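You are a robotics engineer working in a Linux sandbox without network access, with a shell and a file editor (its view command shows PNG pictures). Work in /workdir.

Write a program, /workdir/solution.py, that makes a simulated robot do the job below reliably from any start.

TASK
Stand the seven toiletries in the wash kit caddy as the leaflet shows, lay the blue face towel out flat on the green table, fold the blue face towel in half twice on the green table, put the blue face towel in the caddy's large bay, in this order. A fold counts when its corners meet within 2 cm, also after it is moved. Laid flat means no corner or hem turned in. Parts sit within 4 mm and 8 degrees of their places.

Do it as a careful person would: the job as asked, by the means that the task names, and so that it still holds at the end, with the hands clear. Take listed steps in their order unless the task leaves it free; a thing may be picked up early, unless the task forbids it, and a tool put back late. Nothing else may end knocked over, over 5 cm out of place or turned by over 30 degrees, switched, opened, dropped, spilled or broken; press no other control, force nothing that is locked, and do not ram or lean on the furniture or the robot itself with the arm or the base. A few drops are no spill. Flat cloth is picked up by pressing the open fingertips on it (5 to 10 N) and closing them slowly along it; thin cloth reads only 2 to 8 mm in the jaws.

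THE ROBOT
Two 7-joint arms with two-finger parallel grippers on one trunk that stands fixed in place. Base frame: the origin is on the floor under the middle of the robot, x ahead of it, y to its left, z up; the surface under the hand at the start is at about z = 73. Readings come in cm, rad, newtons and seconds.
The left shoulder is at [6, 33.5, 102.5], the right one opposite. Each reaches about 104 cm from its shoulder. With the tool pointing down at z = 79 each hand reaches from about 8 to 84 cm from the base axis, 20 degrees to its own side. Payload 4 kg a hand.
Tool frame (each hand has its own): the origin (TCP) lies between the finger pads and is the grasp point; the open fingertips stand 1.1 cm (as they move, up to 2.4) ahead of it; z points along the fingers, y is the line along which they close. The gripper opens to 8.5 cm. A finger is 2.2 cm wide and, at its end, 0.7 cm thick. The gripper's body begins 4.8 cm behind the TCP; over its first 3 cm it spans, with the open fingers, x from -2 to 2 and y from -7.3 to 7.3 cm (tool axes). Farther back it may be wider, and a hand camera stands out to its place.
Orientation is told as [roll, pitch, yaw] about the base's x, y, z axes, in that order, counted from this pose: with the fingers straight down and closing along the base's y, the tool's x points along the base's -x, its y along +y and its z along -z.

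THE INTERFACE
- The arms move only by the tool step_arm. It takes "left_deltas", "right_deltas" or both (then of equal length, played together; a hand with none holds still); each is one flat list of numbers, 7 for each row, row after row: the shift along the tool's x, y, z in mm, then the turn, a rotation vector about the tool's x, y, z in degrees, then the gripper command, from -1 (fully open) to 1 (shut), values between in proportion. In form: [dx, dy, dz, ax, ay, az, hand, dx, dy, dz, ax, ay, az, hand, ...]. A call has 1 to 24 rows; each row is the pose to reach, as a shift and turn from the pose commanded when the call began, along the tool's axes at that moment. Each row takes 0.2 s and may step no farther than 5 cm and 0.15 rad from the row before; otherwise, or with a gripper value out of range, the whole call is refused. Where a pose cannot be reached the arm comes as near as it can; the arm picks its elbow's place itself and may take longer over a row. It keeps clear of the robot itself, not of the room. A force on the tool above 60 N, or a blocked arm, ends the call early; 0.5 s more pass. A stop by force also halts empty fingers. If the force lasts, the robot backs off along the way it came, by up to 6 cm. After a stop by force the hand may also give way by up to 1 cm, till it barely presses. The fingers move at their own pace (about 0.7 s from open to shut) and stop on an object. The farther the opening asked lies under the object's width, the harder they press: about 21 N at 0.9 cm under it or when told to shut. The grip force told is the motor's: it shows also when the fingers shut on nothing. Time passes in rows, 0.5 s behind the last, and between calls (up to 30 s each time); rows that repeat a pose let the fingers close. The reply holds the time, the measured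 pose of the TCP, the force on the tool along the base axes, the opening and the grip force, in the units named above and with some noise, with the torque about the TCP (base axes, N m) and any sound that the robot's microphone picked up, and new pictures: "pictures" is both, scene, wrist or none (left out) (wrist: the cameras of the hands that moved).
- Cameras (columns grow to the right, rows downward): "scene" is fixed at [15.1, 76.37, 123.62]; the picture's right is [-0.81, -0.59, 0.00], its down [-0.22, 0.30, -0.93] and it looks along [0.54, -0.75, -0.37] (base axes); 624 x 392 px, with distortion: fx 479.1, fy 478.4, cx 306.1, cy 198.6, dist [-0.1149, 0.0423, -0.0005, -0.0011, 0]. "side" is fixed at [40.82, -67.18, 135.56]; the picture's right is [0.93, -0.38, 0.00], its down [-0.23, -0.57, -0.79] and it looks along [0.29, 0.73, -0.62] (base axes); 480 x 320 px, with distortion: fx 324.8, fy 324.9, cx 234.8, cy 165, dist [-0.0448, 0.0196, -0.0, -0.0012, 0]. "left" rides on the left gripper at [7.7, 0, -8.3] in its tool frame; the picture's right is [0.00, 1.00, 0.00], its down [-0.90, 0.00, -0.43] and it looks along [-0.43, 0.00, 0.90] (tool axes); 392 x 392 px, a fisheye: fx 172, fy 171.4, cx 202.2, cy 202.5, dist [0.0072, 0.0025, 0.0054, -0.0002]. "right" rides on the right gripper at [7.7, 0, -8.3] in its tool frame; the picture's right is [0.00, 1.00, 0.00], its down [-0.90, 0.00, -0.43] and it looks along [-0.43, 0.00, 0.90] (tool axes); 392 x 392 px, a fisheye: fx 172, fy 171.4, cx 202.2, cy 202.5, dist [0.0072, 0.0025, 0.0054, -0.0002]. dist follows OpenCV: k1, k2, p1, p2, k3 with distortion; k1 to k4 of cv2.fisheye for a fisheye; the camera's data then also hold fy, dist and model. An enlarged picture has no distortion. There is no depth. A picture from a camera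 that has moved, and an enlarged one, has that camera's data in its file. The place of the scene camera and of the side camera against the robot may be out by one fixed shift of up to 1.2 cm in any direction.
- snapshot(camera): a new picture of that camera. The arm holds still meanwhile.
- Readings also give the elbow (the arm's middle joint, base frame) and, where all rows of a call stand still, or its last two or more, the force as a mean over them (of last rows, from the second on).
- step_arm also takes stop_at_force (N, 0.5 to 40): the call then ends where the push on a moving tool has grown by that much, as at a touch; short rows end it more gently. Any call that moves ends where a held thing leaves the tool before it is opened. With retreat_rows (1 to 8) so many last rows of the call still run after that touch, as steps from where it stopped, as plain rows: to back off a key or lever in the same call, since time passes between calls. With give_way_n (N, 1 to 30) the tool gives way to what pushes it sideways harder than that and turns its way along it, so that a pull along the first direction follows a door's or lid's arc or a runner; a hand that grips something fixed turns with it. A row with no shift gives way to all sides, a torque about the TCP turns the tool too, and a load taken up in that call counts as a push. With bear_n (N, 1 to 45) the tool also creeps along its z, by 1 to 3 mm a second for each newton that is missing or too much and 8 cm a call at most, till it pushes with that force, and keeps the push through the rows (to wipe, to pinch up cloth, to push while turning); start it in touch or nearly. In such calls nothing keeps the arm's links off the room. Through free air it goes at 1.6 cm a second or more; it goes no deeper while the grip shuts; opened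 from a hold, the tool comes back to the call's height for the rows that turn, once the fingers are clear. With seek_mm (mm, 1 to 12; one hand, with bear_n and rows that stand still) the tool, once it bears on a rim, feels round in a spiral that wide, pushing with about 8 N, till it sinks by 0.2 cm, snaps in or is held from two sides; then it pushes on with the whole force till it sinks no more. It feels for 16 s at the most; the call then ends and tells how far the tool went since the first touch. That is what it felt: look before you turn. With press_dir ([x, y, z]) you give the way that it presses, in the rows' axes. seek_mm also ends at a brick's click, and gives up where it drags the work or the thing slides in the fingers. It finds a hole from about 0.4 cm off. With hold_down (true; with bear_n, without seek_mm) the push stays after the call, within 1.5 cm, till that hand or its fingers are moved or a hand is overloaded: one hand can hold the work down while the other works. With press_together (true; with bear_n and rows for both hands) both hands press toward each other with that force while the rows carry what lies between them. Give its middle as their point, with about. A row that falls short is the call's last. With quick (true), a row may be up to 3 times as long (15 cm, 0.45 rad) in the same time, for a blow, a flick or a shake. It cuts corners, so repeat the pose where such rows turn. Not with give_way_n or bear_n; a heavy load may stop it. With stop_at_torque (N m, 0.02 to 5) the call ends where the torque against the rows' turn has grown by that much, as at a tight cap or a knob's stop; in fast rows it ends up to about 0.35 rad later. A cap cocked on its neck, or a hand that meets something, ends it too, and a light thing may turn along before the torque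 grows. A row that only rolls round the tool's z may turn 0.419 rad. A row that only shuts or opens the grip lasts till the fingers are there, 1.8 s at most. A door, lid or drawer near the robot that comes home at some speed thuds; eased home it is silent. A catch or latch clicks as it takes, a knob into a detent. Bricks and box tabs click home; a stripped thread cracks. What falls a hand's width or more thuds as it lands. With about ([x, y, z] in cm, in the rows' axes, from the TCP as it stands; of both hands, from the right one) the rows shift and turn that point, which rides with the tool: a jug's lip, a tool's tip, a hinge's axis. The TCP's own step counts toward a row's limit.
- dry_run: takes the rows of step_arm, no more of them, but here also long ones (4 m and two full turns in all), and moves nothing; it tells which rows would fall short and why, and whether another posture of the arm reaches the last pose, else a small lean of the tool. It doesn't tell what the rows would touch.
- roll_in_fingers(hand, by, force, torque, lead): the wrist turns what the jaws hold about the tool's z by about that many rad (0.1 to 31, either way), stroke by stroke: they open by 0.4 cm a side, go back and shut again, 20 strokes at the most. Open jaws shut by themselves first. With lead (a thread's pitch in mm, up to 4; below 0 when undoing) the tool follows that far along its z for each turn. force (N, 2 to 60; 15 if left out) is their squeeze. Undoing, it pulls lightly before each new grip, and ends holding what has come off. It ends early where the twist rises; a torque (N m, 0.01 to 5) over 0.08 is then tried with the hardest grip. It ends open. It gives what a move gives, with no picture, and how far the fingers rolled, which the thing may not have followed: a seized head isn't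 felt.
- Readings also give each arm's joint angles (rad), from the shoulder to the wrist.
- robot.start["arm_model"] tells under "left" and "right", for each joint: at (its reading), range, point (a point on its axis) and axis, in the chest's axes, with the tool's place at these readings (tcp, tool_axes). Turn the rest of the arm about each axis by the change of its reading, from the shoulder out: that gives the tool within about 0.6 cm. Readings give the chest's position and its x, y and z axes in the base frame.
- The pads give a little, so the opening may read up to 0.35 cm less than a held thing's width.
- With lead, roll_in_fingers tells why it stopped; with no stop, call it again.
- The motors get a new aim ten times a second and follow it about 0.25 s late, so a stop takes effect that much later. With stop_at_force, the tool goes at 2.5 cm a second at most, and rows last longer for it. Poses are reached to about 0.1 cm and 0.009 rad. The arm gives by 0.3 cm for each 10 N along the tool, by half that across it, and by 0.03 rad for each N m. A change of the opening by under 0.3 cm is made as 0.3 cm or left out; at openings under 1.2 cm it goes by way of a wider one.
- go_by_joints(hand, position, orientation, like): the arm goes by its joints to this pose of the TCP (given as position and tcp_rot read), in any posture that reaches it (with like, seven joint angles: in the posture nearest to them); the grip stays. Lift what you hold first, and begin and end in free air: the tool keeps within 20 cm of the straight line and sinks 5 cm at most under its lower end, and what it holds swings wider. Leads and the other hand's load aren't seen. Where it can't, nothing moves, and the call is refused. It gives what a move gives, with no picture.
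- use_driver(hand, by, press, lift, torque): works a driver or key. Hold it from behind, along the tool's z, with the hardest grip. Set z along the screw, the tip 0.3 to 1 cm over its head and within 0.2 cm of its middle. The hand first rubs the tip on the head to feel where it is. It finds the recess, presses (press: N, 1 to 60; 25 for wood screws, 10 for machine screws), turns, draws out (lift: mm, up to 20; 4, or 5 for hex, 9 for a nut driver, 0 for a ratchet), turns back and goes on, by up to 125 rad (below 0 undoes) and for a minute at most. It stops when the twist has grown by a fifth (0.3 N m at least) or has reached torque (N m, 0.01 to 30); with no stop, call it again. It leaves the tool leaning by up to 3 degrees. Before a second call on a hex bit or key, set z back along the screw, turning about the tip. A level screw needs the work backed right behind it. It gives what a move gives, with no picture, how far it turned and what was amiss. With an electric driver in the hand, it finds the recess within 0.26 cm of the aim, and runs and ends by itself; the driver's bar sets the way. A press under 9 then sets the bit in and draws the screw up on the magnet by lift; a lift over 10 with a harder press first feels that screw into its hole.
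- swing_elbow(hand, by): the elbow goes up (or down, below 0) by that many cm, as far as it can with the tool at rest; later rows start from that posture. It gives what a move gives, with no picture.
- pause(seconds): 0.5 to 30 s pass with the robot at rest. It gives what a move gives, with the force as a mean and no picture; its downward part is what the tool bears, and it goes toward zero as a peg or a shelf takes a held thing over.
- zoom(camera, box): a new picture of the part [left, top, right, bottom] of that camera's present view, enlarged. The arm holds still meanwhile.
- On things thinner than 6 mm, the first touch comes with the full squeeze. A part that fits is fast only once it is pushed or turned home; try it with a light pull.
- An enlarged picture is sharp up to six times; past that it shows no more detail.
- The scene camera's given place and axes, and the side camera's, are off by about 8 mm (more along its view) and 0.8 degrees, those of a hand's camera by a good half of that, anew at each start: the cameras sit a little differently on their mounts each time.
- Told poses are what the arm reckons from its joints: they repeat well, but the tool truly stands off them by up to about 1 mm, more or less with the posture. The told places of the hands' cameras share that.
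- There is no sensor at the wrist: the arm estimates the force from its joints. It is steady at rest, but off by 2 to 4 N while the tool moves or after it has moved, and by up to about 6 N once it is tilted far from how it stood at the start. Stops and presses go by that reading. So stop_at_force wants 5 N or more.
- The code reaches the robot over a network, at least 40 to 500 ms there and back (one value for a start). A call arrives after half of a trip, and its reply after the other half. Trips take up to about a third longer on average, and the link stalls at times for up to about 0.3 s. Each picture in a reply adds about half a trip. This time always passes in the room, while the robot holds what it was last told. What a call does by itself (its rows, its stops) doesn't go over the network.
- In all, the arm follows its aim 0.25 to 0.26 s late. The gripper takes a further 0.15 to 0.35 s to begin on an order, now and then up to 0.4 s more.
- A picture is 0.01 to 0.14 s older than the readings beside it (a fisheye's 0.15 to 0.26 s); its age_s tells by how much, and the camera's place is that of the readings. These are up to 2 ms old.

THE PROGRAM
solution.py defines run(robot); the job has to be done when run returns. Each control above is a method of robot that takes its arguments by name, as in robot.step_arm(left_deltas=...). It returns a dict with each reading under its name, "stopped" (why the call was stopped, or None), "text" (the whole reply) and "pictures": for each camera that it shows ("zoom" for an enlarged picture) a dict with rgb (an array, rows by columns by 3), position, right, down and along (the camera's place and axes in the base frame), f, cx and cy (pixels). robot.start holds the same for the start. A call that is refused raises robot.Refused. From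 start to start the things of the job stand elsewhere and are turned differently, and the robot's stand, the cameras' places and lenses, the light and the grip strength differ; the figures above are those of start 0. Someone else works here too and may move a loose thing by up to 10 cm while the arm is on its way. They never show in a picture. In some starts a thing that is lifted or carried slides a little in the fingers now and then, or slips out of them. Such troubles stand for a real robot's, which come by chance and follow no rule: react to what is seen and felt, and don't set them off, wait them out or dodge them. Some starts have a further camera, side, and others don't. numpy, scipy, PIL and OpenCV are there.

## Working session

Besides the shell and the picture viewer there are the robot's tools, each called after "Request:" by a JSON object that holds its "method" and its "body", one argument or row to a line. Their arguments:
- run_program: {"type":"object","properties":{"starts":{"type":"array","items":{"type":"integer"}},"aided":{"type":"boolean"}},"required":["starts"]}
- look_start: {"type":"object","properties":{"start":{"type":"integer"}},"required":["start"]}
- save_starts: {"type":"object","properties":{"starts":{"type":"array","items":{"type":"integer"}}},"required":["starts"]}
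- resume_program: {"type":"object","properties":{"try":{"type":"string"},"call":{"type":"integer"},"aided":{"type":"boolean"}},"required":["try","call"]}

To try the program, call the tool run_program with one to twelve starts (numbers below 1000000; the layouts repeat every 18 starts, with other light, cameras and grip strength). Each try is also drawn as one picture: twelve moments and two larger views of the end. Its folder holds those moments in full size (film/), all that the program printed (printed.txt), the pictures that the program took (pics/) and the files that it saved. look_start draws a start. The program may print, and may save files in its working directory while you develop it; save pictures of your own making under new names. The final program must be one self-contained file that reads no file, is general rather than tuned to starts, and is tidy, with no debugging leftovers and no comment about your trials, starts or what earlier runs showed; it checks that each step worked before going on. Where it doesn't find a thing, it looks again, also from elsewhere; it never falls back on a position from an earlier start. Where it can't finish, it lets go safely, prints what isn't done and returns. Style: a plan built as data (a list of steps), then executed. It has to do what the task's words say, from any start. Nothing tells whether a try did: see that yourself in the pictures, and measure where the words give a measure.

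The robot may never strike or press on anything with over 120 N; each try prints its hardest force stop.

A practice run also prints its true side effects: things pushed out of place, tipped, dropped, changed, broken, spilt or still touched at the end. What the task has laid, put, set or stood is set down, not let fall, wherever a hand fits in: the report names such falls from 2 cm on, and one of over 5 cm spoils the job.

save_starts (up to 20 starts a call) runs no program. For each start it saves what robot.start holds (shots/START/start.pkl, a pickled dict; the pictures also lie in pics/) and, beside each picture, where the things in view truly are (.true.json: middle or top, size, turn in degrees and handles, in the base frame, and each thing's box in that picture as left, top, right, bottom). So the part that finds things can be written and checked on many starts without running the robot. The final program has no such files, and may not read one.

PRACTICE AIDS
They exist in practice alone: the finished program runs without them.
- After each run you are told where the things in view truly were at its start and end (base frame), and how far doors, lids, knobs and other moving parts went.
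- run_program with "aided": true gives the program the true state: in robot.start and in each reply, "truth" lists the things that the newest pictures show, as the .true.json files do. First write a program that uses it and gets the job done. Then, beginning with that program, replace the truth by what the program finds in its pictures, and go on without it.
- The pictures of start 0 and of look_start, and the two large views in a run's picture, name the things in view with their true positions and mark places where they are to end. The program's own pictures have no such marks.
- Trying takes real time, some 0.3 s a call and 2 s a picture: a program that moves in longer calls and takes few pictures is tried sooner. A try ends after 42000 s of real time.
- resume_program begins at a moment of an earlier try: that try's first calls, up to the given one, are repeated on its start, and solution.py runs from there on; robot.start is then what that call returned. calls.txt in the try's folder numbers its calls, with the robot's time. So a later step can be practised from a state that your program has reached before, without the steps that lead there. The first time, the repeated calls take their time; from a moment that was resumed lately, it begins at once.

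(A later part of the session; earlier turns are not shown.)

Request:
{"method": "run_program", "body": {
  "starts": [324,325,326,327,328,329,330,331,332,333,334,335],
  "aided": true
}}

```text
start 324: the program ran to its end; ended at 736 s after 465 calls; force stops 0; side effects: none; picture: runs/024_start324/film.png
truly, at the start (base frame, cm): wash kit caddy middle [68.3, -17.0, 74.2], turned -90.0 degrees; shampoo bottle middle [42.0, -16.0, 77.4], turned -10.0 degrees; cologne bottle middle [73.1, -32.0, 77.4], turned 170.0 degrees; mouthwash bottle middle [41.9, -29.4, 76.9], turned -152.0 degrees; lotion bottle middle [61.0, -31.9, 77.0], turned 88.0 degrees; soap box middle [48.8, -13.9, 76.6], turned -121.0 degrees; toothpaste box middle [50.9, -31.6, 78.2], turned -32.0 degrees; talc box middle [51.5, 11.9, 76.8], turned 148.0 degrees; blue face towel middle [67.7, 12.7, 74.7], its own corners [[66.6, 15.3, 73.3], [58.6, 10.3, 76.1], [74.8, 0.6, 73.3], [75.7, 25.5, 73.6]], 44% lying open; green table top [74.7, 32.0, 73.0], turned -90.0 degrees; caddy's large bay top [73.1, -17.0, 73.4], turned -90.0 degrees; price block middle [46.2, 30.0, 75.0], turned -90.0 degrees; red plug middle [54.2, -42.2, 73.5], turned 0.0 degrees; orange plug middle [49.6, -42.2, 73.5], turned 0.0 degrees; green plug middle [45.2, -42.1, 73.6], turned 0.0 degrees; blue plug middle [58.7, -53.6, 73.6], turned 0.0 degrees
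truly, at the end (base frame, cm): wash kit caddy middle [68.3, -17.0, 74.2], turned -90.0 degrees; shampoo bottle middle [61.4, -10.4, 77.8], turned 22.0 degrees; cologne bottle middle [61.4, -14.8, 77.8], turned 172.0 degrees; mouthwash bottle middle [61.4, -19.4, 77.3], turned -180.0 degrees; lotion bottle middle [61.4, -23.8, 77.4], turned 90.0 degrees; soap box middle [56.1, -11.4, 77.0], turned -90.0 degrees; toothpaste box middle [56.2, -17.5, 78.6], turned -90.0 degrees; talc box middle [56.2, -23.0, 77.2], turned -90.0 degrees; blue face towel middle [72.2, -17.2, 75.2], its own corners [[79.1, -21.5, 73.7], [79.1, -20.8, 73.9], [78.8, -19.4, 73.7], [79.2, -22.7, 74.9]], 25% lying open; green table top [74.7, 32.0, 73.0], turned -90.0 degrees; caddy's large bay top [73.1, -17.0, 73.4], turned -90.0 degrees; wash kit leaflet middle [94.3, -13.4, 86.3], turned -92.0 degrees; red plug middle [54.2, -42.2, 73.5], turned 0.0 degrees; orange plug middle [49.6, -42.2, 73.5], turned 0.0 degrees; price block middle [46.2, 30.0, 75.0], turned -90.0 degrees; green plug middle [45.2, -42.1, 73.6], turned 0.0 degrees
all steps are done

start 325: the program ran to its end; ended at 720 s after 469 calls; force stops 0; side effects: none; picture: runs/024_start325/film.png
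truly, at the start (base frame, cm): wash kit caddy middle [58.5, -25.0, 74.2], turned -88.0 degrees; shampoo bottle middle [43.1, -8.9, 77.4], turned 22.0 degrees; cologne bottle middle [40.9, -37.6, 77.4], turned -180.0 degrees; mouthwash bottle middle [32.7, -29.9, 76.9], turned 74.0 degrees; lotion bottle middle [62.6, -39.0, 77.0], turned -101.0 degrees; soap box middle [36.2, -21.7, 76.6], turned 105.0 degrees; toothpaste box middle [39.1, -33.3, 78.2], turned 0.0 degrees; talc box middle [36.3, -10.1, 76.8], turned 173.0 degrees; blue face towel middle [56.9, 11.9, 74.8], its own corners [[56.1, 13.5, 73.3], [47.5, 7.4, 75.3], [64.4, 0.3, 73.3], [64.8, 24.4, 73.5]], 41% lying open; green table top [64.7, 27.0, 73.0], turned -90.0 degrees; caddy's large bay top [63.3, -24.8, 73.4], turned -88.0 degrees; price block middle [36.2, 25.0, 75.0], turned -90.0 degrees; red plug middle [44.2, -47.2, 73.5], turned 0.0 degrees; orange plug middle [39.6, -47.2, 73.5], turned 0.0 degrees; green plug middle [35.2, -47.1, 73.6], turned 0.0 degrees; wash kit leaflet middle [84.6, -19.5, 86.3], turned -90.0 degrees
truly, at the end (base frame, cm): wash kit caddy middle [58.5, -25.0, 74.2], turned -88.0 degrees; shampoo bottle middle [51.4, -18.6, 77.8], turned 71.0 degrees; cologne bottle middle [51.5, -23.2, 77.8], turned 176.0 degrees; mouthwash bottle middle [51.7, -27.5, 77.3], turned 63.0 degrees; lotion bottle middle [51.9, -32.1, 77.4], turned -105.0 degrees; soap box middle [46.2, -19.7, 77.0], turned 92.0 degrees; toothpaste box middle [46.3, -26.0, 78.6], turned 92.0 degrees; talc box middle [46.6, -31.3, 77.2], turned -88.0 degrees; blue face towel middle [63.5, -25.8, 74.8], its own corners [[69.9, -33.4, 74.7], [70.1, -33.0, 74.2], [69.7, -32.7, 73.7], [69.7, -32.3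, 75.6]], 24% lying open; green table top [64.7, 27.0, 73.0], turned -90.0 degrees; caddy's large bay top [63.3, -24.8, 73.4], turned -88.0 degrees; wash kit leaflet middle [84.6, -19.5, 86.3], turned -90.0 degrees; red plug middle [44.2, -47.2, 73.5], turned 0.0 degrees; yellow t-shirt middle [51.9, 48.0, 75.2], its own corners (two of the hem, then the upper outer ends) [[46.9, 45.7, 73.3], [52.3, 48.6, 73.2], [55.1, 41.8, 73.1], [47.5, 59.5, 73.1]], the middle of its top edge [56.4, 51.5, 73.2], 22% lying open; orange plug middle [39.6, -47.2, 73.5], turned 0.0 degrees; green plug middle [35.2, -47.1, 73.6], turned 0.0 degrees
all steps are done

start 326: the program ran to its end; ended at 697 s after 427 calls; force stops 0; side effects: none; picture: runs/024_start326/film.png
truly, at the start (base frame, cm): wash kit caddy middle [57.4, -16.0, 74.2], turned -89.0 degrees; shampoo bottle middle [40.8, -1.1, 77.4], turned 1.0 degrees; cologne bottle middle [39.0, -16.7, 77.4], turned 36.0 degrees; mouthwash bottle middle [64.3, -30.3, 76.9], turned -156.0 degrees; lotion bottle middle [37.6, -29.9, 77.0], turned -138.0 degrees; soap box middle [37.1, -9.7, 76.6], turned -42.0 degrees; toothpaste box middle [41.5, 5.9, 78.2], turned -48.0 degrees; talc box middle [37.5, -23.3, 76.8], turned 70.0 degrees; blue face towel middle [53.6, 15.2, 74.7], its own corners [[52.5, 16.9, 73.3], [43.3, 11.5, 75.1], [60.1, 2.4, 73.3], [63.2, 27.4, 73.5]], 44% lying open; green table top [64.7, 32.0, 73.0], turned -90.0 degrees; caddy's large bay top [62.2, -15.9, 73.4], turned -89.0 degrees; price block middle [36.2, 30.0, 75.0], turned -90.0 degrees; yellow t-shirt middle [51.9, 53.0, 75.2], its own corners (two of the hem, then the upper outer ends) [[46.9, 50.7, 73.3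], [52.3, 53.6, 73.2], [55.1, 46.8, 73.1], [47.5, 64.5, 73.1]], the middle of its top edge [56.4, 56.5, 73.2], 22% lying open; red plug middle [44.2, -42.2, 73.5], turned 0.0 degrees; orange plug middle [39.6, -42.2, 73.5], turned 0.0 degrees; green plug middle [35.2, -42.1, 73.6], turned 0.0 degrees
truly, at the end (base frame, cm): wash kit caddy middle [57.4, -16.0, 74.2], turned -89.0 degrees; shampoo bottle middle [50.4, -9.5, 77.8], turned 4.0 degrees; cologne bottle middle [50.5, -14.0, 77.8], turned 17.0 degrees; mouthwash bottle middle [50.6, -18.6, 77.3], turned -153.0 degrees; lotion bottle middle [50.6, -22.9, 77.4], turned -135.0 degrees; soap box middle [45.3, -10.7, 77.0], turned 91.0 degrees; toothpaste box middle [45.3, -16.9, 78.6], turned -89.0 degrees; talc box middle [45.4, -22.2, 77.2], turned 91.0 degrees; blue face towel middle [62.9, -15.9, 74.9], its own corners [[68.6, -23.1, 74.5], [68.8, -22.3, 73.7], [69.2, -21.0, 73.7], [68.6, -22.1, 76.8]], 25% lying open; green table top [64.7, 32.0, 73.0], turned -90.0 degrees; caddy's large bay top [62.2, -15.9, 73.4], turned -89.0 degrees; wash kit leaflet middle [84.8, -13.8, 86.3], turned -89.0 degrees; yellow t-shirt middle [51.9, 53.0, 75.2], its own corners (two of the hem, then the upper outer ends) [[46.9, 50.7, 73.3], [52.3, 53.6, 73.2], [55.1, 46.8, 73.1], [47.5, 64.5, 73.1]], the middle of its top edge [56.4, 56.5, 73.2], 22% lying open; red plug middle [44.2, -42.2, 73.5], turned 0.0 degrees; price block middle [36.2, 30.0, 75.0], turned -90.0 degrees; orange plug middle [39.6, -42.2, 73.5], turned 0.0 degrees
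all steps are done

start 327: the program ran to its end; ended at 767 s after 512 calls; force stops 0; side effects: none; picture: runs/024_start327/film.png
truly, at the start (base frame, cm): wash kit caddy middle [58.4, -29.1, 74.2], turned -93.0 degrees; shampoo bottle middle [68.4, -43.4, 77.4], turned -44.0 degrees; cologne bottle middle [44.8, -13.1, 77.4], turned 26.0 degrees; mouthwash bottle middle [38.1, -22.8, 76.9], turned -10.0 degrees; lotion bottle middle [32.4, -44.2, 77.0], turned -16.0 degrees; soap box middle [33.1, -13.0, 76.6], turned 93.0 degrees; toothpaste box middle [34.6, -36.3, 78.2], turned -118.0 degrees; talc box middle [40.7, 2.2, 76.8], turned -25.0 degrees; blue face towel middle [59.9, 7.0, 74.7], its own corners [[59.0, 8.7, 73.3], [49.3, 3.5, 74.7], [66.5, -6.6, 73.3], [70.2, 18.6, 73.5]], 46% lying open; green table top [64.7, 22.0, 73.0], turned -90.0 degrees; caddy's large bay top [63.2, -29.4, 73.4], turned -93.0 degrees; red plug middle [44.2, -52.2, 73.5], turned 0.0 degrees; price block middle [36.2, 20.0, 75.0], turned -90.0 degrees; orange plug middle [39.6, -52.2, 73.5], turned 0.0 degrees; green plug middle [35.2, -52.1, 73.6], turned 0.0 degrees; blue plug middle [48.7, -63.6, 73.6], turned 0.0 degrees
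truly, at the end (base frame, cm): wash kit caddy middle [58.5, -29.1, 74.2], turned -93.0 degrees; shampoo bottle middle [52.0, -22.1, 77.8], turned -45.0 degrees; cologne bottle middle [51.7, -26.5, 77.8], turned 24.0 degrees; mouthwash bottle middle [51.5, -31.0, 77.3], turned -11.0 degrees; lotion bottle middle [51.2, -35.4, 77.4], turned -17.0 degrees; soap box middle [46.6, -22.7, 77.0], turned 87.0 degrees; toothpaste box middle [46.2, -28.8, 78.6], turned -93.0 degrees; talc box middle [46.0, -34.5, 77.2], turned 87.0 degrees; blue face towel middle [63.0, -28.7, 74.9], its own corners [[68.4, -36.4, 75.8], [67.8, -36.9, 74.8], [67.6, -35.3, 73.7], [68.9, -35.4, 76.8]], 25% lying open; green table top [64.7, 22.0, 73.0], turned -90.0 degrees; caddy's large bay top [63.2, -29.4, 73.4], turned -93.0 degrees; red plug middle [44.2, -52.2, 73.5], turned 0.0 degrees; yellow t-shirt middle [51.9, 43.0, 75.2], its own corners (two of the hem, then the upper outer ends) [[46.9, 40.7, 73.3], [52.3, 43.6, 73.2], [55.1, 36.8, 73.1], [47.5, 54.5, 73.1]], the middle of its top edge [56.4, 46.5, 73.2], 22% lying open; orange plug middle [39.6, -52.2, 73.5], turned 0.0 degrees; wash kit leaflet middle [86.8, -20.3, 86.3], turned -94.0 degrees; green plug middle [35.2, -52.1, 73.6], turned 0.0 degrees
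all steps are done

start 328: the program ran to its end; ended at 661 s after 444 calls; force stops 0; side effects: none; picture: runs/024_start328/film.png
truly, at the start (base frame, cm): wash kit caddy middle [63.4, -25.8, 74.2], turned -93.0 degrees; shampoo bottle middle [44.3, -26.0, 77.4], turned 79.0 degrees; cologne bottle middle [38.0, -29.1, 77.4], turned -10.0 degrees; mouthwash bottle middle [73.7, -42.8, 76.9], turned 171.0 degrees; lotion bottle middle [50.5, -39.9, 77.0], turned -23.0 degrees; soap box middle [41.3, -14.3, 76.6], turned -92.0 degrees; toothpaste box middle [41.9, -38.9, 78.2], turned -3.0 degrees; talc box middle [46.0, 1.6, 76.8], turned -122.0 degrees; blue face towel middle [59.4, 6.2, 74.7], its own corners [[58.2, 8.5, 73.3], [49.3, 1.5, 76.8], [62.3, -6.4, 73.3], [70.0, 17.3, 73.5]], 43% lying open; green table top [69.7, 22.0, 73.0], turned -90.0 degrees; caddy's large bay top [68.2, -26.1, 73.4], turned -93.0 degrees; red plug middle [49.2, -52.2, 73.5], turned 0.0 degrees; orange plug middle [44.6, -52.2, 73.5], turned 0.0 degrees; green plug middle [40.2, -52.1, 73.6], turned 0.0 degrees; price block middle [41.2, 20.0, 75.0], turned -90.0 degrees; blue plug middle [53.7, -63.6, 73.6], turned 0.0 degrees
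truly, at the end (base frame, cm): wash kit caddy middle [63.5, -25.8, 74.2], turned -93.0 degrees; shampoo bottle middle [56.9, -18.9, 77.8], turned 100.0 degrees; cologne bottle middle [56.7, -23.5, 77.8], turned -12.0 degrees; mouthwash bottle middle [56.4, -27.8, 77.3], turned 170.0 degrees; lotion bottle middle [56.2, -32.2, 77.4], turned -61.0 degrees; soap box middle [51.6, -19.6, 77.0], turned -93.0 degrees; toothpaste box middle [51.3, -25.8, 78.6], turned 87.0 degrees; talc box middle [51.1, -31.1, 77.2], turned -93.0 degrees; blue face towel middle [68.3, -26.4, 75.0], its own corners [[73.9, -34.5, 74.5], [73.8, -34.1, 74.1], [73.7, -33.4, 73.7], [73.7, -33.2, 75.6]], 24% lying open; green table top [69.7, 22.0, 73.0], turned -90.0 degrees; caddy's large bay top [68.2, -26.1, 73.4], turned -93.0 degrees; wash kit leaflet middle [91.6, -19.9, 86.3], turned -90.0 degrees; red plug middle [49.2, -52.2, 73.5], turned 0.0 degrees; yellow t-shirt middle [56.9, 43.0, 75.2], its own corners (two of the hem, then the upper outer ends) [[51.9, 40.6, 73.3], [57.3, 43.6, 73.2], [60.1, 36.8, 73.1], [52.5, 54.5, 73.1]], the middle of its top edge [61.4, 46.5, 73.2], 22% lying open; orange plug middle [44.6, -52.2, 73.5], turned 0.0 degrees; green plug middle [40.2, -52.1, 73.6], turned 0.0 degrees
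all steps are done

start 329: the program ran to its end; ended at 751 s after 437 calls; force stops 0; side effects: none; picture: runs/024_start329/film.png
truly, at the start (base frame, cm): wash kit caddy middle [58.3, -27.0, 74.2], turned -90.0 degrees; shampoo bottle middle [36.6, -33.6, 77.4], turned -1.0 degrees; cologne bottle middle [44.3, -41.9, 77.4], turned 39.0 degrees; mouthwash bottle middle [67.0, -42.8, 76.9], turned 49.0 degrees; lotion bottle middle [37.2, -41.5, 77.0], turned -69.0 degrees; soap box middle [35.0, -5.3, 76.6], turned 148.0 degrees; toothpaste box middle [36.0, -16.1, 78.2], turned -170.0 degrees; talc box middle [50.7, -42.9, 76.8], turned 161.0 degrees; blue face towel middle [52.0, 4.5, 74.8], its own corners [[51.5, 6.2, 73.3], [43.2, 0.3, 75.7], [60.4, -6.6, 73.3], [57.8, 18.4, 73.5]], 43% lying open; green table top [64.7, 22.0, 73.0], turned -90.0 degrees; caddy's large bay top [63.1, -27.0, 73.4], turned -90.0 degrees; red plug middle [44.2, -52.2, 73.5], turned 0.0 degrees; orange plug middle [39.6, -52.2, 73.5], turned 0.0 degrees; green plug middle [35.2, -52.1, 73.6], turned 0.0 degrees; blue plug middle [48.7, -63.6, 73.6], turned 0.0 degrees; price block middle [36.2, 20.0, 75.0], turned -90.0 degrees
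truly, at the end (base frame, cm): wash kit caddy middle [58.3, -27.0, 74.2], turned -90.0 degrees; shampoo bottle middle [51.4, -20.4, 77.8], turned 10.0 degrees; cologne bottle middle [51.4, -24.9, 77.8], turned -4.0 degrees; mouthwash bottle middle [51.4, -29.4, 77.3], turned 50.0 degrees; lotion bottle middle [51.4, -33.8, 77.4], turned -67.0 degrees; soap box middle [46.1, -21.3, 77.0], turned -90.0 degrees; toothpaste box middle [46.1, -27.7, 78.6], turned -90.0 degrees; talc box middle [46.2, -33.0, 77.2], turned -90.0 degrees; blue face towel middle [63.3, -26.3, 74.8], its own corners [[69.3, -33.7, 74.8], [69.0, -34.3, 73.8], [69.5, -33.3, 73.7], [69.2, -33.1, 75.9]], 25% lying open; green table top [64.7, 22.0, 73.0], turned -90.0 degrees; caddy's large bay top [63.1, -27.0, 73.4], turned -90.0 degrees; wash kit leaflet middle [84.8, -23.7, 86.3], turned -89.0 degrees; yellow t-shirt middle [51.9, 43.0, 75.2], its own corners (two of the hem, then the upper outer ends) [[46.9, 40.7, 73.3], [52.3, 43.6, 73.2], [55.1, 36.8, 73.1], [47.5, 54.5, 73.1]], the middle of its top edge [56.4, 46.5, 73.2], 22% lying open; red plug middle [44.2, -52.2, 73.5], turned 0.0 degrees; orange plug middle [39.6, -52.2, 73.5], turned 0.0 degrees; green plug middle [35.2, -52.1, 73.6], turned 0.0 degrees
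all steps are done

start 330: the program ran to its end; ended at 786 s after 523 calls; force stops 0; side effects: none; picture: runs/024_start330/film.png
truly, at the start (base frame, cm): wash kit caddy middle [63.3, -32.0, 74.2], turned -90.0 degrees; shampoo bottle middle [44.3, -32.8, 77.4], turned -42.0 degrees; cologne bottle middle [39.4, -41.2, 77.4], turned 7.0 degrees; mouthwash bottle middle [71.7, -45.9, 76.9], turned 12.0 degrees; lotion bottle middle [45.2, -43.7, 77.0], turned -156.0 degrees; soap box middle [45.2, -11.3, 76.6], turned 144.0 degrees; toothpaste box middle [43.0, -17.0, 78.2], turned -163.0 degrees; talc box middle [43.0, -21.8, 76.8], turned 161.0 degrees; blue face towel middle [61.6, 0.7, 74.6], its own corners [[60.7, 2.2, 73.3], [52.3, -3.8, 75.3], [69.8, -10.9, 73.3], [69.3, 14.8, 73.5]], 45% lying open; green table top [69.7, 17.0, 73.0], turned -90.0 degrees; caddy's large bay top [68.1, -32.0, 73.4], turned -90.0 degrees; price block middle [41.2, 15.0, 75.0], turned -90.0 degrees; red plug middle [49.2, -57.2, 73.5], turned 0.0 degrees; orange plug middle [44.6, -57.2, 73.5], turned 0.0 degrees; green plug middle [40.2, -57.1, 73.6], turned 0.0 degrees; blue plug middle [53.7, -68.6, 73.6], turned 0.0 degrees
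truly, at the end (base frame, cm): wash kit caddy middle [63.3, -32.0, 74.2], turned -90.0 degrees; shampoo bottle middle [56.4, -25.5, 77.8], turned -40.0 degrees; cologne bottle middle [56.3, -29.9, 77.8], turned -21.0 degrees; mouthwash bottle middle [56.5, -34.4, 77.3], turned 14.0 degrees; lotion bottle middle [56.4, -38.8, 77.4], turned -147.0 degrees; soap box middle [51.2, -26.4, 77.0], turned -90.0 degrees; toothpaste box middle [51.2, -32.7, 78.6], turned -90.0 degrees; talc box middle [51.1, -38.0, 77.2], turned -90.0 degrees; blue face towel middle [68.1, -31.6, 75.0], its own corners [[74.6, -38.4, 75.5], [74.3, -38.1, 75.0], [73.9, -37.2, 73.7], [74.2, -38.2, 76.6]], 25% lying open; green table top [69.7, 17.0, 73.0], turned -90.0 degrees; caddy's large bay top [68.1, -32.0, 73.4], turned -90.0 degrees; wash kit leaflet middle [89.5, -28.8, 86.3], turned -92.0 degrees; red plug middle [49.2, -57.2, 73.5], turned 0.0 degrees; orange plug middle [44.6, -57.2, 73.5], turned 0.0 degrees; red dish middle [42.9, 72.0, 73.7], turned -90.0 degrees; green plug middle [40.2, -57.1, 73.6], turned 0.0 degrees
all steps are done

start 331: the program ran to its end; ended at 713 s after 469 calls; force stops 0; side effects: none; picture: runs/024_start331/film.png
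truly, at the start (base frame, cm): wash kit caddy middle [53.3, -22.0, 74.2], turned -90.0 degrees; shampoo bottle middle [49.2, -36.3, 77.4], turned -49.0 degrees; cologne bottle middle [32.7, -12.3, 77.4], turned 33.0 degrees; mouthwash bottle middle [27.9, -31.3, 76.9], turned 169.0 degrees; lotion bottle middle [35.5, -37.4, 77.0], turned -63.0 degrees; soap box middle [34.1, -29.9, 76.6], turned -82.0 degrees; toothpaste box middle [33.5, -18.9, 78.2], turned 113.0 degrees; talc box middle [33.1, 7.1, 76.8], turned 122.0 degrees; blue face towel middle [45.9, 9.2, 74.7], its own corners [[44.8, 10.5, 73.4], [36.7, 3.6, 75.1], [54.8, -1.8, 73.3], [52.9, 23.4, 73.5]], 44% lying open; green table top [59.7, 27.0, 73.0], turned -90.0 degrees; caddy's large bay top [58.1, -22.0, 73.4], turned -90.0 degrees; price block middle [31.2, 25.0, 75.0], turned -90.0 degrees; red plug middle [39.2, -47.2, 73.5], turned 0.0 degrees; orange plug middle [34.6, -47.2, 73.5], turned 0.0 degrees; green plug middle [30.2, -47.1, 73.6], turned 0.0 degrees; wash kit leaflet middle [80.5, -19.0, 86.3], turned -89.0 degrees
truly, at the end (base frame, cm): wash kit caddy middle [53.3, -22.0, 74.2], turned -90.0 degrees; shampoo bottle middle [46.4, -15.4, 77.8], turned -47.0 degrees; cologne bottle middle [46.4, -19.9, 77.8], turned 58.0 degrees; mouthwash bottle middle [46.4, -24.4, 77.3], turned 75.0 degrees; lotion bottle middle [46.4, -28.9, 77.4], turned -62.0 degrees; soap box middle [41.2, -16.4, 77.0], turned 90.0 degrees; toothpaste box middle [41.2, -22.5, 78.6], turned 90.0 degrees; talc box middle [41.1, -28.0, 77.2], turned 90.0 degrees; blue face towel middle [58.6, -22.3, 75.1], its own corners [[64.8, -29.4, 74.7], [64.7, -29.3, 74.1], [64.5, -28.7, 73.7], [64.7, -28.1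, 75.7]], 22% lying open; green table top [59.7, 27.0, 73.0], turned -90.0 degrees; caddy's large bay top [58.1, -22.0, 73.4], turned -90.0 degrees; yellow t-shirt middle [46.9, 48.0, 75.2], its own corners (two of the hem, then the upper outer ends) [[41.9, 45.7, 73.3], [47.3, 48.6, 73.2], [50.1, 41.8, 73.1], [42.5, 59.5, 73.1]], the middle of its top edge [51.4, 51.5, 73.2], 22% lying open; wash kit leaflet middle [80.5, -19.0, 86.3], turned -89.0 degrees; red plug middle [39.2, -47.2, 73.5], turned 0.0 degrees; orange plug middle [34.6, -47.2, 73.5], turned 0.0 degrees; green plug middle [30.2, -47.1, 73.6], turned 0.0 degrees
all steps are done

start 332: the program ran to its end; ended at 703 s after 460 calls; force stops 0; side effects: none; picture: runs/024_start332/film.png
truly, at the start (base frame, cm): wash kit caddy middle [59.0, -26.5, 74.2], turned -93.0 degrees; shampoo bottle middle [33.8, -31.2, 77.4], turned -143.0 degrees; cologne bottle middle [43.6, -41.6, 77.4], turned -38.0 degrees; mouthwash bottle middle [39.4, -19.7, 76.9], turned 1.0 degrees; lotion bottle middle [50.6, -42.6, 77.0], turned 1.0 degrees; soap box middle [38.1, -9.8, 76.6], turned 73.0 degrees; toothpaste box middle [33.8, -24.3, 78.2], turned -179.0 degrees; talc box middle [40.1, -35.9, 76.8], turned 21.0 degrees; blue face towel middle [50.4, 1.6, 74.7], its own corners [[49.8, 4.4, 73.4], [40.3, -5.2, 75.8], [52.6, -10.2, 73.3], [60.4, 12.4, 73.3]], 41% lying open; green table top [64.7, 22.0, 73.0], turned -90.0 degrees; caddy's large bay top [63.8, -26.7, 73.4], turned -93.0 degrees; price block middle [36.2, 20.0, 75.0], turned -90.0 degrees; red plug middle [44.2, -52.2, 73.5], turned 0.0 degrees; orange plug middle [39.6, -52.2, 73.5], turned 0.0 degrees; green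 plug middle [35.2, -52.1, 73.6], turned 0.0 degrees; wash kit leaflet middle [86.2, -20.6, 86.3], turned -90.0 degrees
truly, at the end (base frame, cm): wash kit caddy middle [59.0, -26.5, 74.2], turned -93.0 degrees; shampoo bottle middle [52.5, -19.6, 77.8], turned -144.0 degrees; cologne bottle middle [52.1, -24.1, 77.8], turned -77.0 degrees; mouthwash bottle middle [52.0, -28.5, 77.3], turned 0.0 degrees; lotion bottle middle [51.8, -32.9, 77.4], turned 0.0 degrees; soap box middle [47.1, -20.2, 77.0], turned 87.0 degrees; toothpaste box middle [46.8, -26.5, 78.6], turned -93.0 degrees; talc box middle [46.5, -31.9, 77.2], turned 87.0 degrees; blue face towel middle [63.8, -26.4, 75.0], its own corners [[70.0, -33.3, 75.3], [69.3, -32.9, 74.4], [69.3, -32.8, 73.7], [69.7, -32.3, 76.9]], 24% lying open; green table top [64.7, 22.0, 73.0], turned -90.0 degrees; caddy's large bay top [63.8, -26.7, 73.4], turned -93.0 degrees; wash kit leaflet middle [86.2, -20.6, 86.3], turned -90.0 degrees; yellow t-shirt middle [51.9, 43.0, 75.2], its own corners (two of the hem, then the upper outer ends) [[46.9, 40.7, 73.3], [52.3, 43.6, 73.2], [55.1, 36.8, 73.1], [47.5, 54.5, 73.1]], the middle of its top edge [56.4, 46.5, 73.2], 22% lying open; red plug middle [44.2, -52.2, 73.5], turned 0.0 degrees; orange plug middle [39.6, -52.2, 73.5], turned 0.0 degrees; green plug middle [35.2, -52.1, 73.6], turned 0.0 degrees
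all steps are done

start 333: the program ran to its end; ended at 662 s after 448 calls; force stops 0; side effects: none; picture: runs/024_start333/film.png
truly, at the start (base frame, cm): wash kit caddy middle [59.0, -15.4, 74.2], turned -87.0 degrees; shampoo bottle middle [37.7, -7.4, 77.4], turned 155.0 degrees; cologne bottle middle [42.7, -34.0, 77.4], turned 90.0 degrees; mouthwash bottle middle [72.5, -31.2, 76.9], turned -121.0 degrees; lotion bottle middle [30.2, -11.2, 77.0], turned -123.0 degrees; soap box middle [37.9, 8.8, 76.6], turned -172.0 degrees; toothpaste box middle [38.2, -15.5, 78.2], turned -158.0 degrees; talc box middle [36.6, -25.3, 76.8], turned 96.0 degrees; blue face towel middle [57.4, 18.4, 74.9], its own corners [[56.3, 20.0, 73.3], [48.0, 13.6, 74.6], [66.3, 7.0, 73.3], [65.1, 30.9, 73.4]], 40% lying open; green table top [64.7, 32.0, 73.0], turned -90.0 degrees; caddy's large bay top [63.8, -15.1, 73.4], turned -87.0 degrees; price block middle [36.2, 30.0, 75.0], turned -90.0 degrees; red plug middle [44.2, -42.2, 73.5], turned 0.0 degrees; orange plug middle [39.6, -42.2, 73.5], turned 0.0 degrees; green plug middle [35.2, -42.1, 73.6], turned 0.0 degrees; yellow t-shirt middle [51.9, 53.0, 75.2], its own corners (two of the hem, then the upper outer ends) [[46.8, 50.7, 73.3], [52.3, 53.6, 73.2], [55.1, 46.8, 73.1], [47.5, 64.5, 73.1]], the middle of its top edge [56.4, 56.5, 73.2], 22% lying open
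truly, at the end (base frame, cm): wash kit caddy middle [59.0, -15.4, 74.2], turned -87.0 degrees; shampoo bottle middle [51.8, -9.2, 77.8], turned 168.0 degrees; cologne bottle middle [51.9, -13.7, 77.8], turned 87.0 degrees; mouthwash bottle middle [52.2, -18.1, 77.3], turned -123.0 degrees; lotion bottle middle [52.4, -22.6, 77.4], turned -125.0 degrees; soap box middle [46.6, -10.5, 77.0], turned -87.0 degrees; toothpaste box middle [46.9, -16.7, 78.6], turned -87.0 degrees; talc box middle [47.1, -22.0, 77.2], turned 93.0 degrees; blue face towel middle [64.3, -14.7, 74.9], its own corners [[70.9, -21.2, 74.6], [70.5, -18.5, 73.7], [70.5, -17.9, 73.7], [70.9, -20.2, 77.1]], 25% lying open; green table top [64.7, 32.0, 73.0], turned -90.0 degrees; caddy's large bay top [63.8, -15.1, 73.4], turned -87.0 degrees; yellow t-shirt middle [51.9, 53.0, 75.2], its own corners (two of the hem, then the upper outer ends) [[46.8, 50.7, 73.3], [52.3, 53.6, 73.2], [55.1, 46.8, 73.1], [47.5, 64.5, 73.1]], the middle of its top edge [56.4, 56.5, 73.2], 22% lying open; wash kit leaflet middle [87.1, -6.6, 86.3], turned -89.0 degrees; price block middle [36.2, 30.0, 75.0], turned -90.0 degrees; red plug middle [44.2, -42.2, 73.5], turned 0.0 degrees; orange plug middle [39.6, -42.2, 73.5], turned 0.0 degrees
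all steps are done

start 334: the program ran to its end; ended at 783 s after 445 calls; force stops 0; side effects: none; picture: runs/024_start334/film.png
truly, at the start (base frame, cm): wash kit caddy middle [53.5, -16.2, 74.2], turned -91.0 degrees; shampoo bottle middle [55.6, -30.0, 77.4], turned 26.0 degrees; cologne bottle middle [40.2, -31.0, 77.4], turned 104.0 degrees; mouthwash bottle middle [32.1, -28.6, 76.9], turned -29.0 degrees; lotion bottle middle [61.9, -32.8, 77.0], turned -137.0 degrees; soap box middle [33.7, -3.9, 76.6], turned -170.0 degrees; toothpaste box middle [34.2, -14.1, 78.2], turned 72.0 degrees; talc box middle [49.3, -31.2, 76.8], turned -128.0 degrees; blue face towel middle [46.7, 16.0, 74.8], its own corners [[46.6, 18.9, 73.3], [35.7, 9.8, 75.3], [48.3, 3.9, 73.3], [57.1, 25.3, 73.3]], 41% lying open; green table top [59.7, 32.0, 73.0], turned -90.0 degrees; caddy's large bay top [58.3, -16.3, 73.4], turned -91.0 degrees; price block middle [31.2, 30.0, 75.0], turned -90.0 degrees; red plug middle [39.2, -42.2, 73.5], turned 0.0 degrees; wash kit leaflet middle [80.1, -13.9, 86.3], turned -88.0 degrees; orange plug middle [34.6, -42.2, 73.5], turned 0.0 degrees; green plug middle [30.2, -42.1, 73.6], turned 0.0 degrees
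truly, at the end (base frame, cm): wash kit caddy middle [53.5, -16.2, 74.2], turned -91.0 degrees; shampoo bottle middle [46.7, -9.5, 77.8], turned -62.0 degrees; cologne bottle middle [46.7, -14.0, 77.8], turned 68.0 degrees; mouthwash bottle middle [46.5, -18.6, 77.3], turned -27.0 degrees; lotion bottle middle [46.6, -23.0, 77.4], turned -136.0 degrees; soap box middle [41.5, -10.6, 77.0], turned -90.0 degrees; toothpaste box middle [41.3, -16.7, 78.6], turned 89.0 degrees; talc box middle [41.3, -22.1, 77.2], turned -90.0 degrees; blue face towel middle [58.1, -17.2, 74.8], its own corners [[64.4, -24.8, 74.6], [63.8, -24.9, 73.9], [64.0, -24.0, 73.7], [64.1, -23.9, 75.9]], 24% lying open; green table top [59.7, 32.0, 73.0], turned -90.0 degrees; caddy's large bay top [58.3, -16.3, 73.4], turned -91.0 degrees; yellow t-shirt middle [46.9, 53.0, 75.2], its own corners (two of the hem, then the upper outer ends) [[41.9, 50.7, 73.3], [47.3, 53.6, 73.2], [50.1, 46.8, 73.1], [42.5, 64.5, 73.1]], the middle of its top edge [51.4, 56.5, 73.2], 22% lying open; wash kit leaflet middle [80.1, -13.9, 86.3], turned -88.0 degrees; red plug middle [39.2, -42.2, 73.5], turned 0.0 degrees; price block middle [31.2, 30.0, 75.0], turned -90.0 degrees; orange plug middle [34.6, -42.2, 73.5], turned 0.0 degrees
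all steps are done

start 335: the program ran to its end; ended at 677 s after 448 calls; force stops 0; side effects: none; picture: runs/024_start335/film.png
truly, at the start (base frame, cm): wash kit caddy middle [61.2, -27.8, 74.2], turned -91.0 degrees; shampoo bottle middle [41.6, -20.9, 77.4], turned -126.0 degrees; cologne bottle middle [43.1, -37.7, 77.4], turned 136.0 degrees; mouthwash bottle middle [46.6, -43.7, 76.9], turned 43.0 degrees; lotion bottle middle [64.1, -43.2, 77.0], turned -110.0 degrees; soap box middle [47.3, -13.2, 76.6], turned 159.0 degrees; toothpaste box middle [40.8, 7.6, 78.2], turned -100.0 degrees; talc box middle [40.9, -5.8, 76.8], turned 71.0 degrees; blue face towel middle [63.6, 0.5, 74.8], its own corners [[62.7, 2.5, 73.3], [53.7, -3.5, 75.1], [70.8, -11.8, 73.3], [72.8, 12.2, 73.3]], 41% lying open; green table top [69.7, 22.0, 73.0], turned -90.0 degrees; caddy's large bay top [66.0, -27.9, 73.4], turned -91.0 degrees; price block middle [41.2, 20.0, 75.0], turned -90.0 degrees; yellow t-shirt middle [56.9, 43.0, 75.2], its own corners (two of the hem, then the upper outer ends) [[51.9, 40.6, 73.3], [57.3, 43.6, 73.2], [60.1, 36.8, 73.1], [52.5, 54.5, 73.1]], the middle of its top edge [61.4, 46.5, 73.2], 22% lying open; red plug middle [49.2, -52.2, 73.5], turned 0.0 degrees; orange plug middle [44.6, -52.2, 73.5], turned 0.0 degrees; green plug middle [40.2, -52.1, 73.6], turned 0.0 degrees
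truly, at the end (base frame, cm): wash kit caddy middle [61.2, -27.8, 74.2], turned -91.0 degrees; shampoo bottle middle [54.5, -21.0, 77.8], turned -126.0 degrees; cologne bottle middle [54.4, -25.5, 77.8], turned 136.0 degrees; mouthwash bottle middle [54.3, -30.1, 77.3], turned 44.0 degrees; lotion bottle middle [54.1, -34.4, 77.4], turned -110.0 degrees; soap box middle [49.2, -21.9, 77.0], turned -91.0 degrees; toothpaste box middle [49.1, -28.1, 78.6], turned -91.0 degrees; talc box middle [48.9, -33.5, 77.2], turned 89.0 degrees; blue face towel middle [65.8, -27.1, 75.0], its own corners [[72.0, -34.5, 75.2], [71.7, -34.3, 74.3], [71.3, -32.7, 73.7], [70.6, -33.6, 77.0]], 24% lying open; green table top [69.7, 22.0, 73.0], turned -90.0 degrees; caddy's large bay top [66.0, -27.9, 73.4], turned -91.0 degrees; red plug middle [49.2, -52.2, 73.5], turned 0.0 degrees; orange plug middle [44.6, -52.2, 73.5], turned 0.0 degrees; wash kit leaflet middle [91.7, -22.1, 86.3], turned -91.0 degrees; green plug middle [40.2, -52.1, 73.6], turned 0.0 degrees; yellow t-shirt middle [56.9, 43.0, 75.2], its own corners (two of the hem, then the upper outer ends) [[51.9, 40.6, 73.3], [57.3, 43.6, 73.2], [60.1, 36.8, 73.1], [52.5, 54.5, 73.1]], the middle of its top edge [61.4, 46.5, 73.2], 22% lying open
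all steps are done
```

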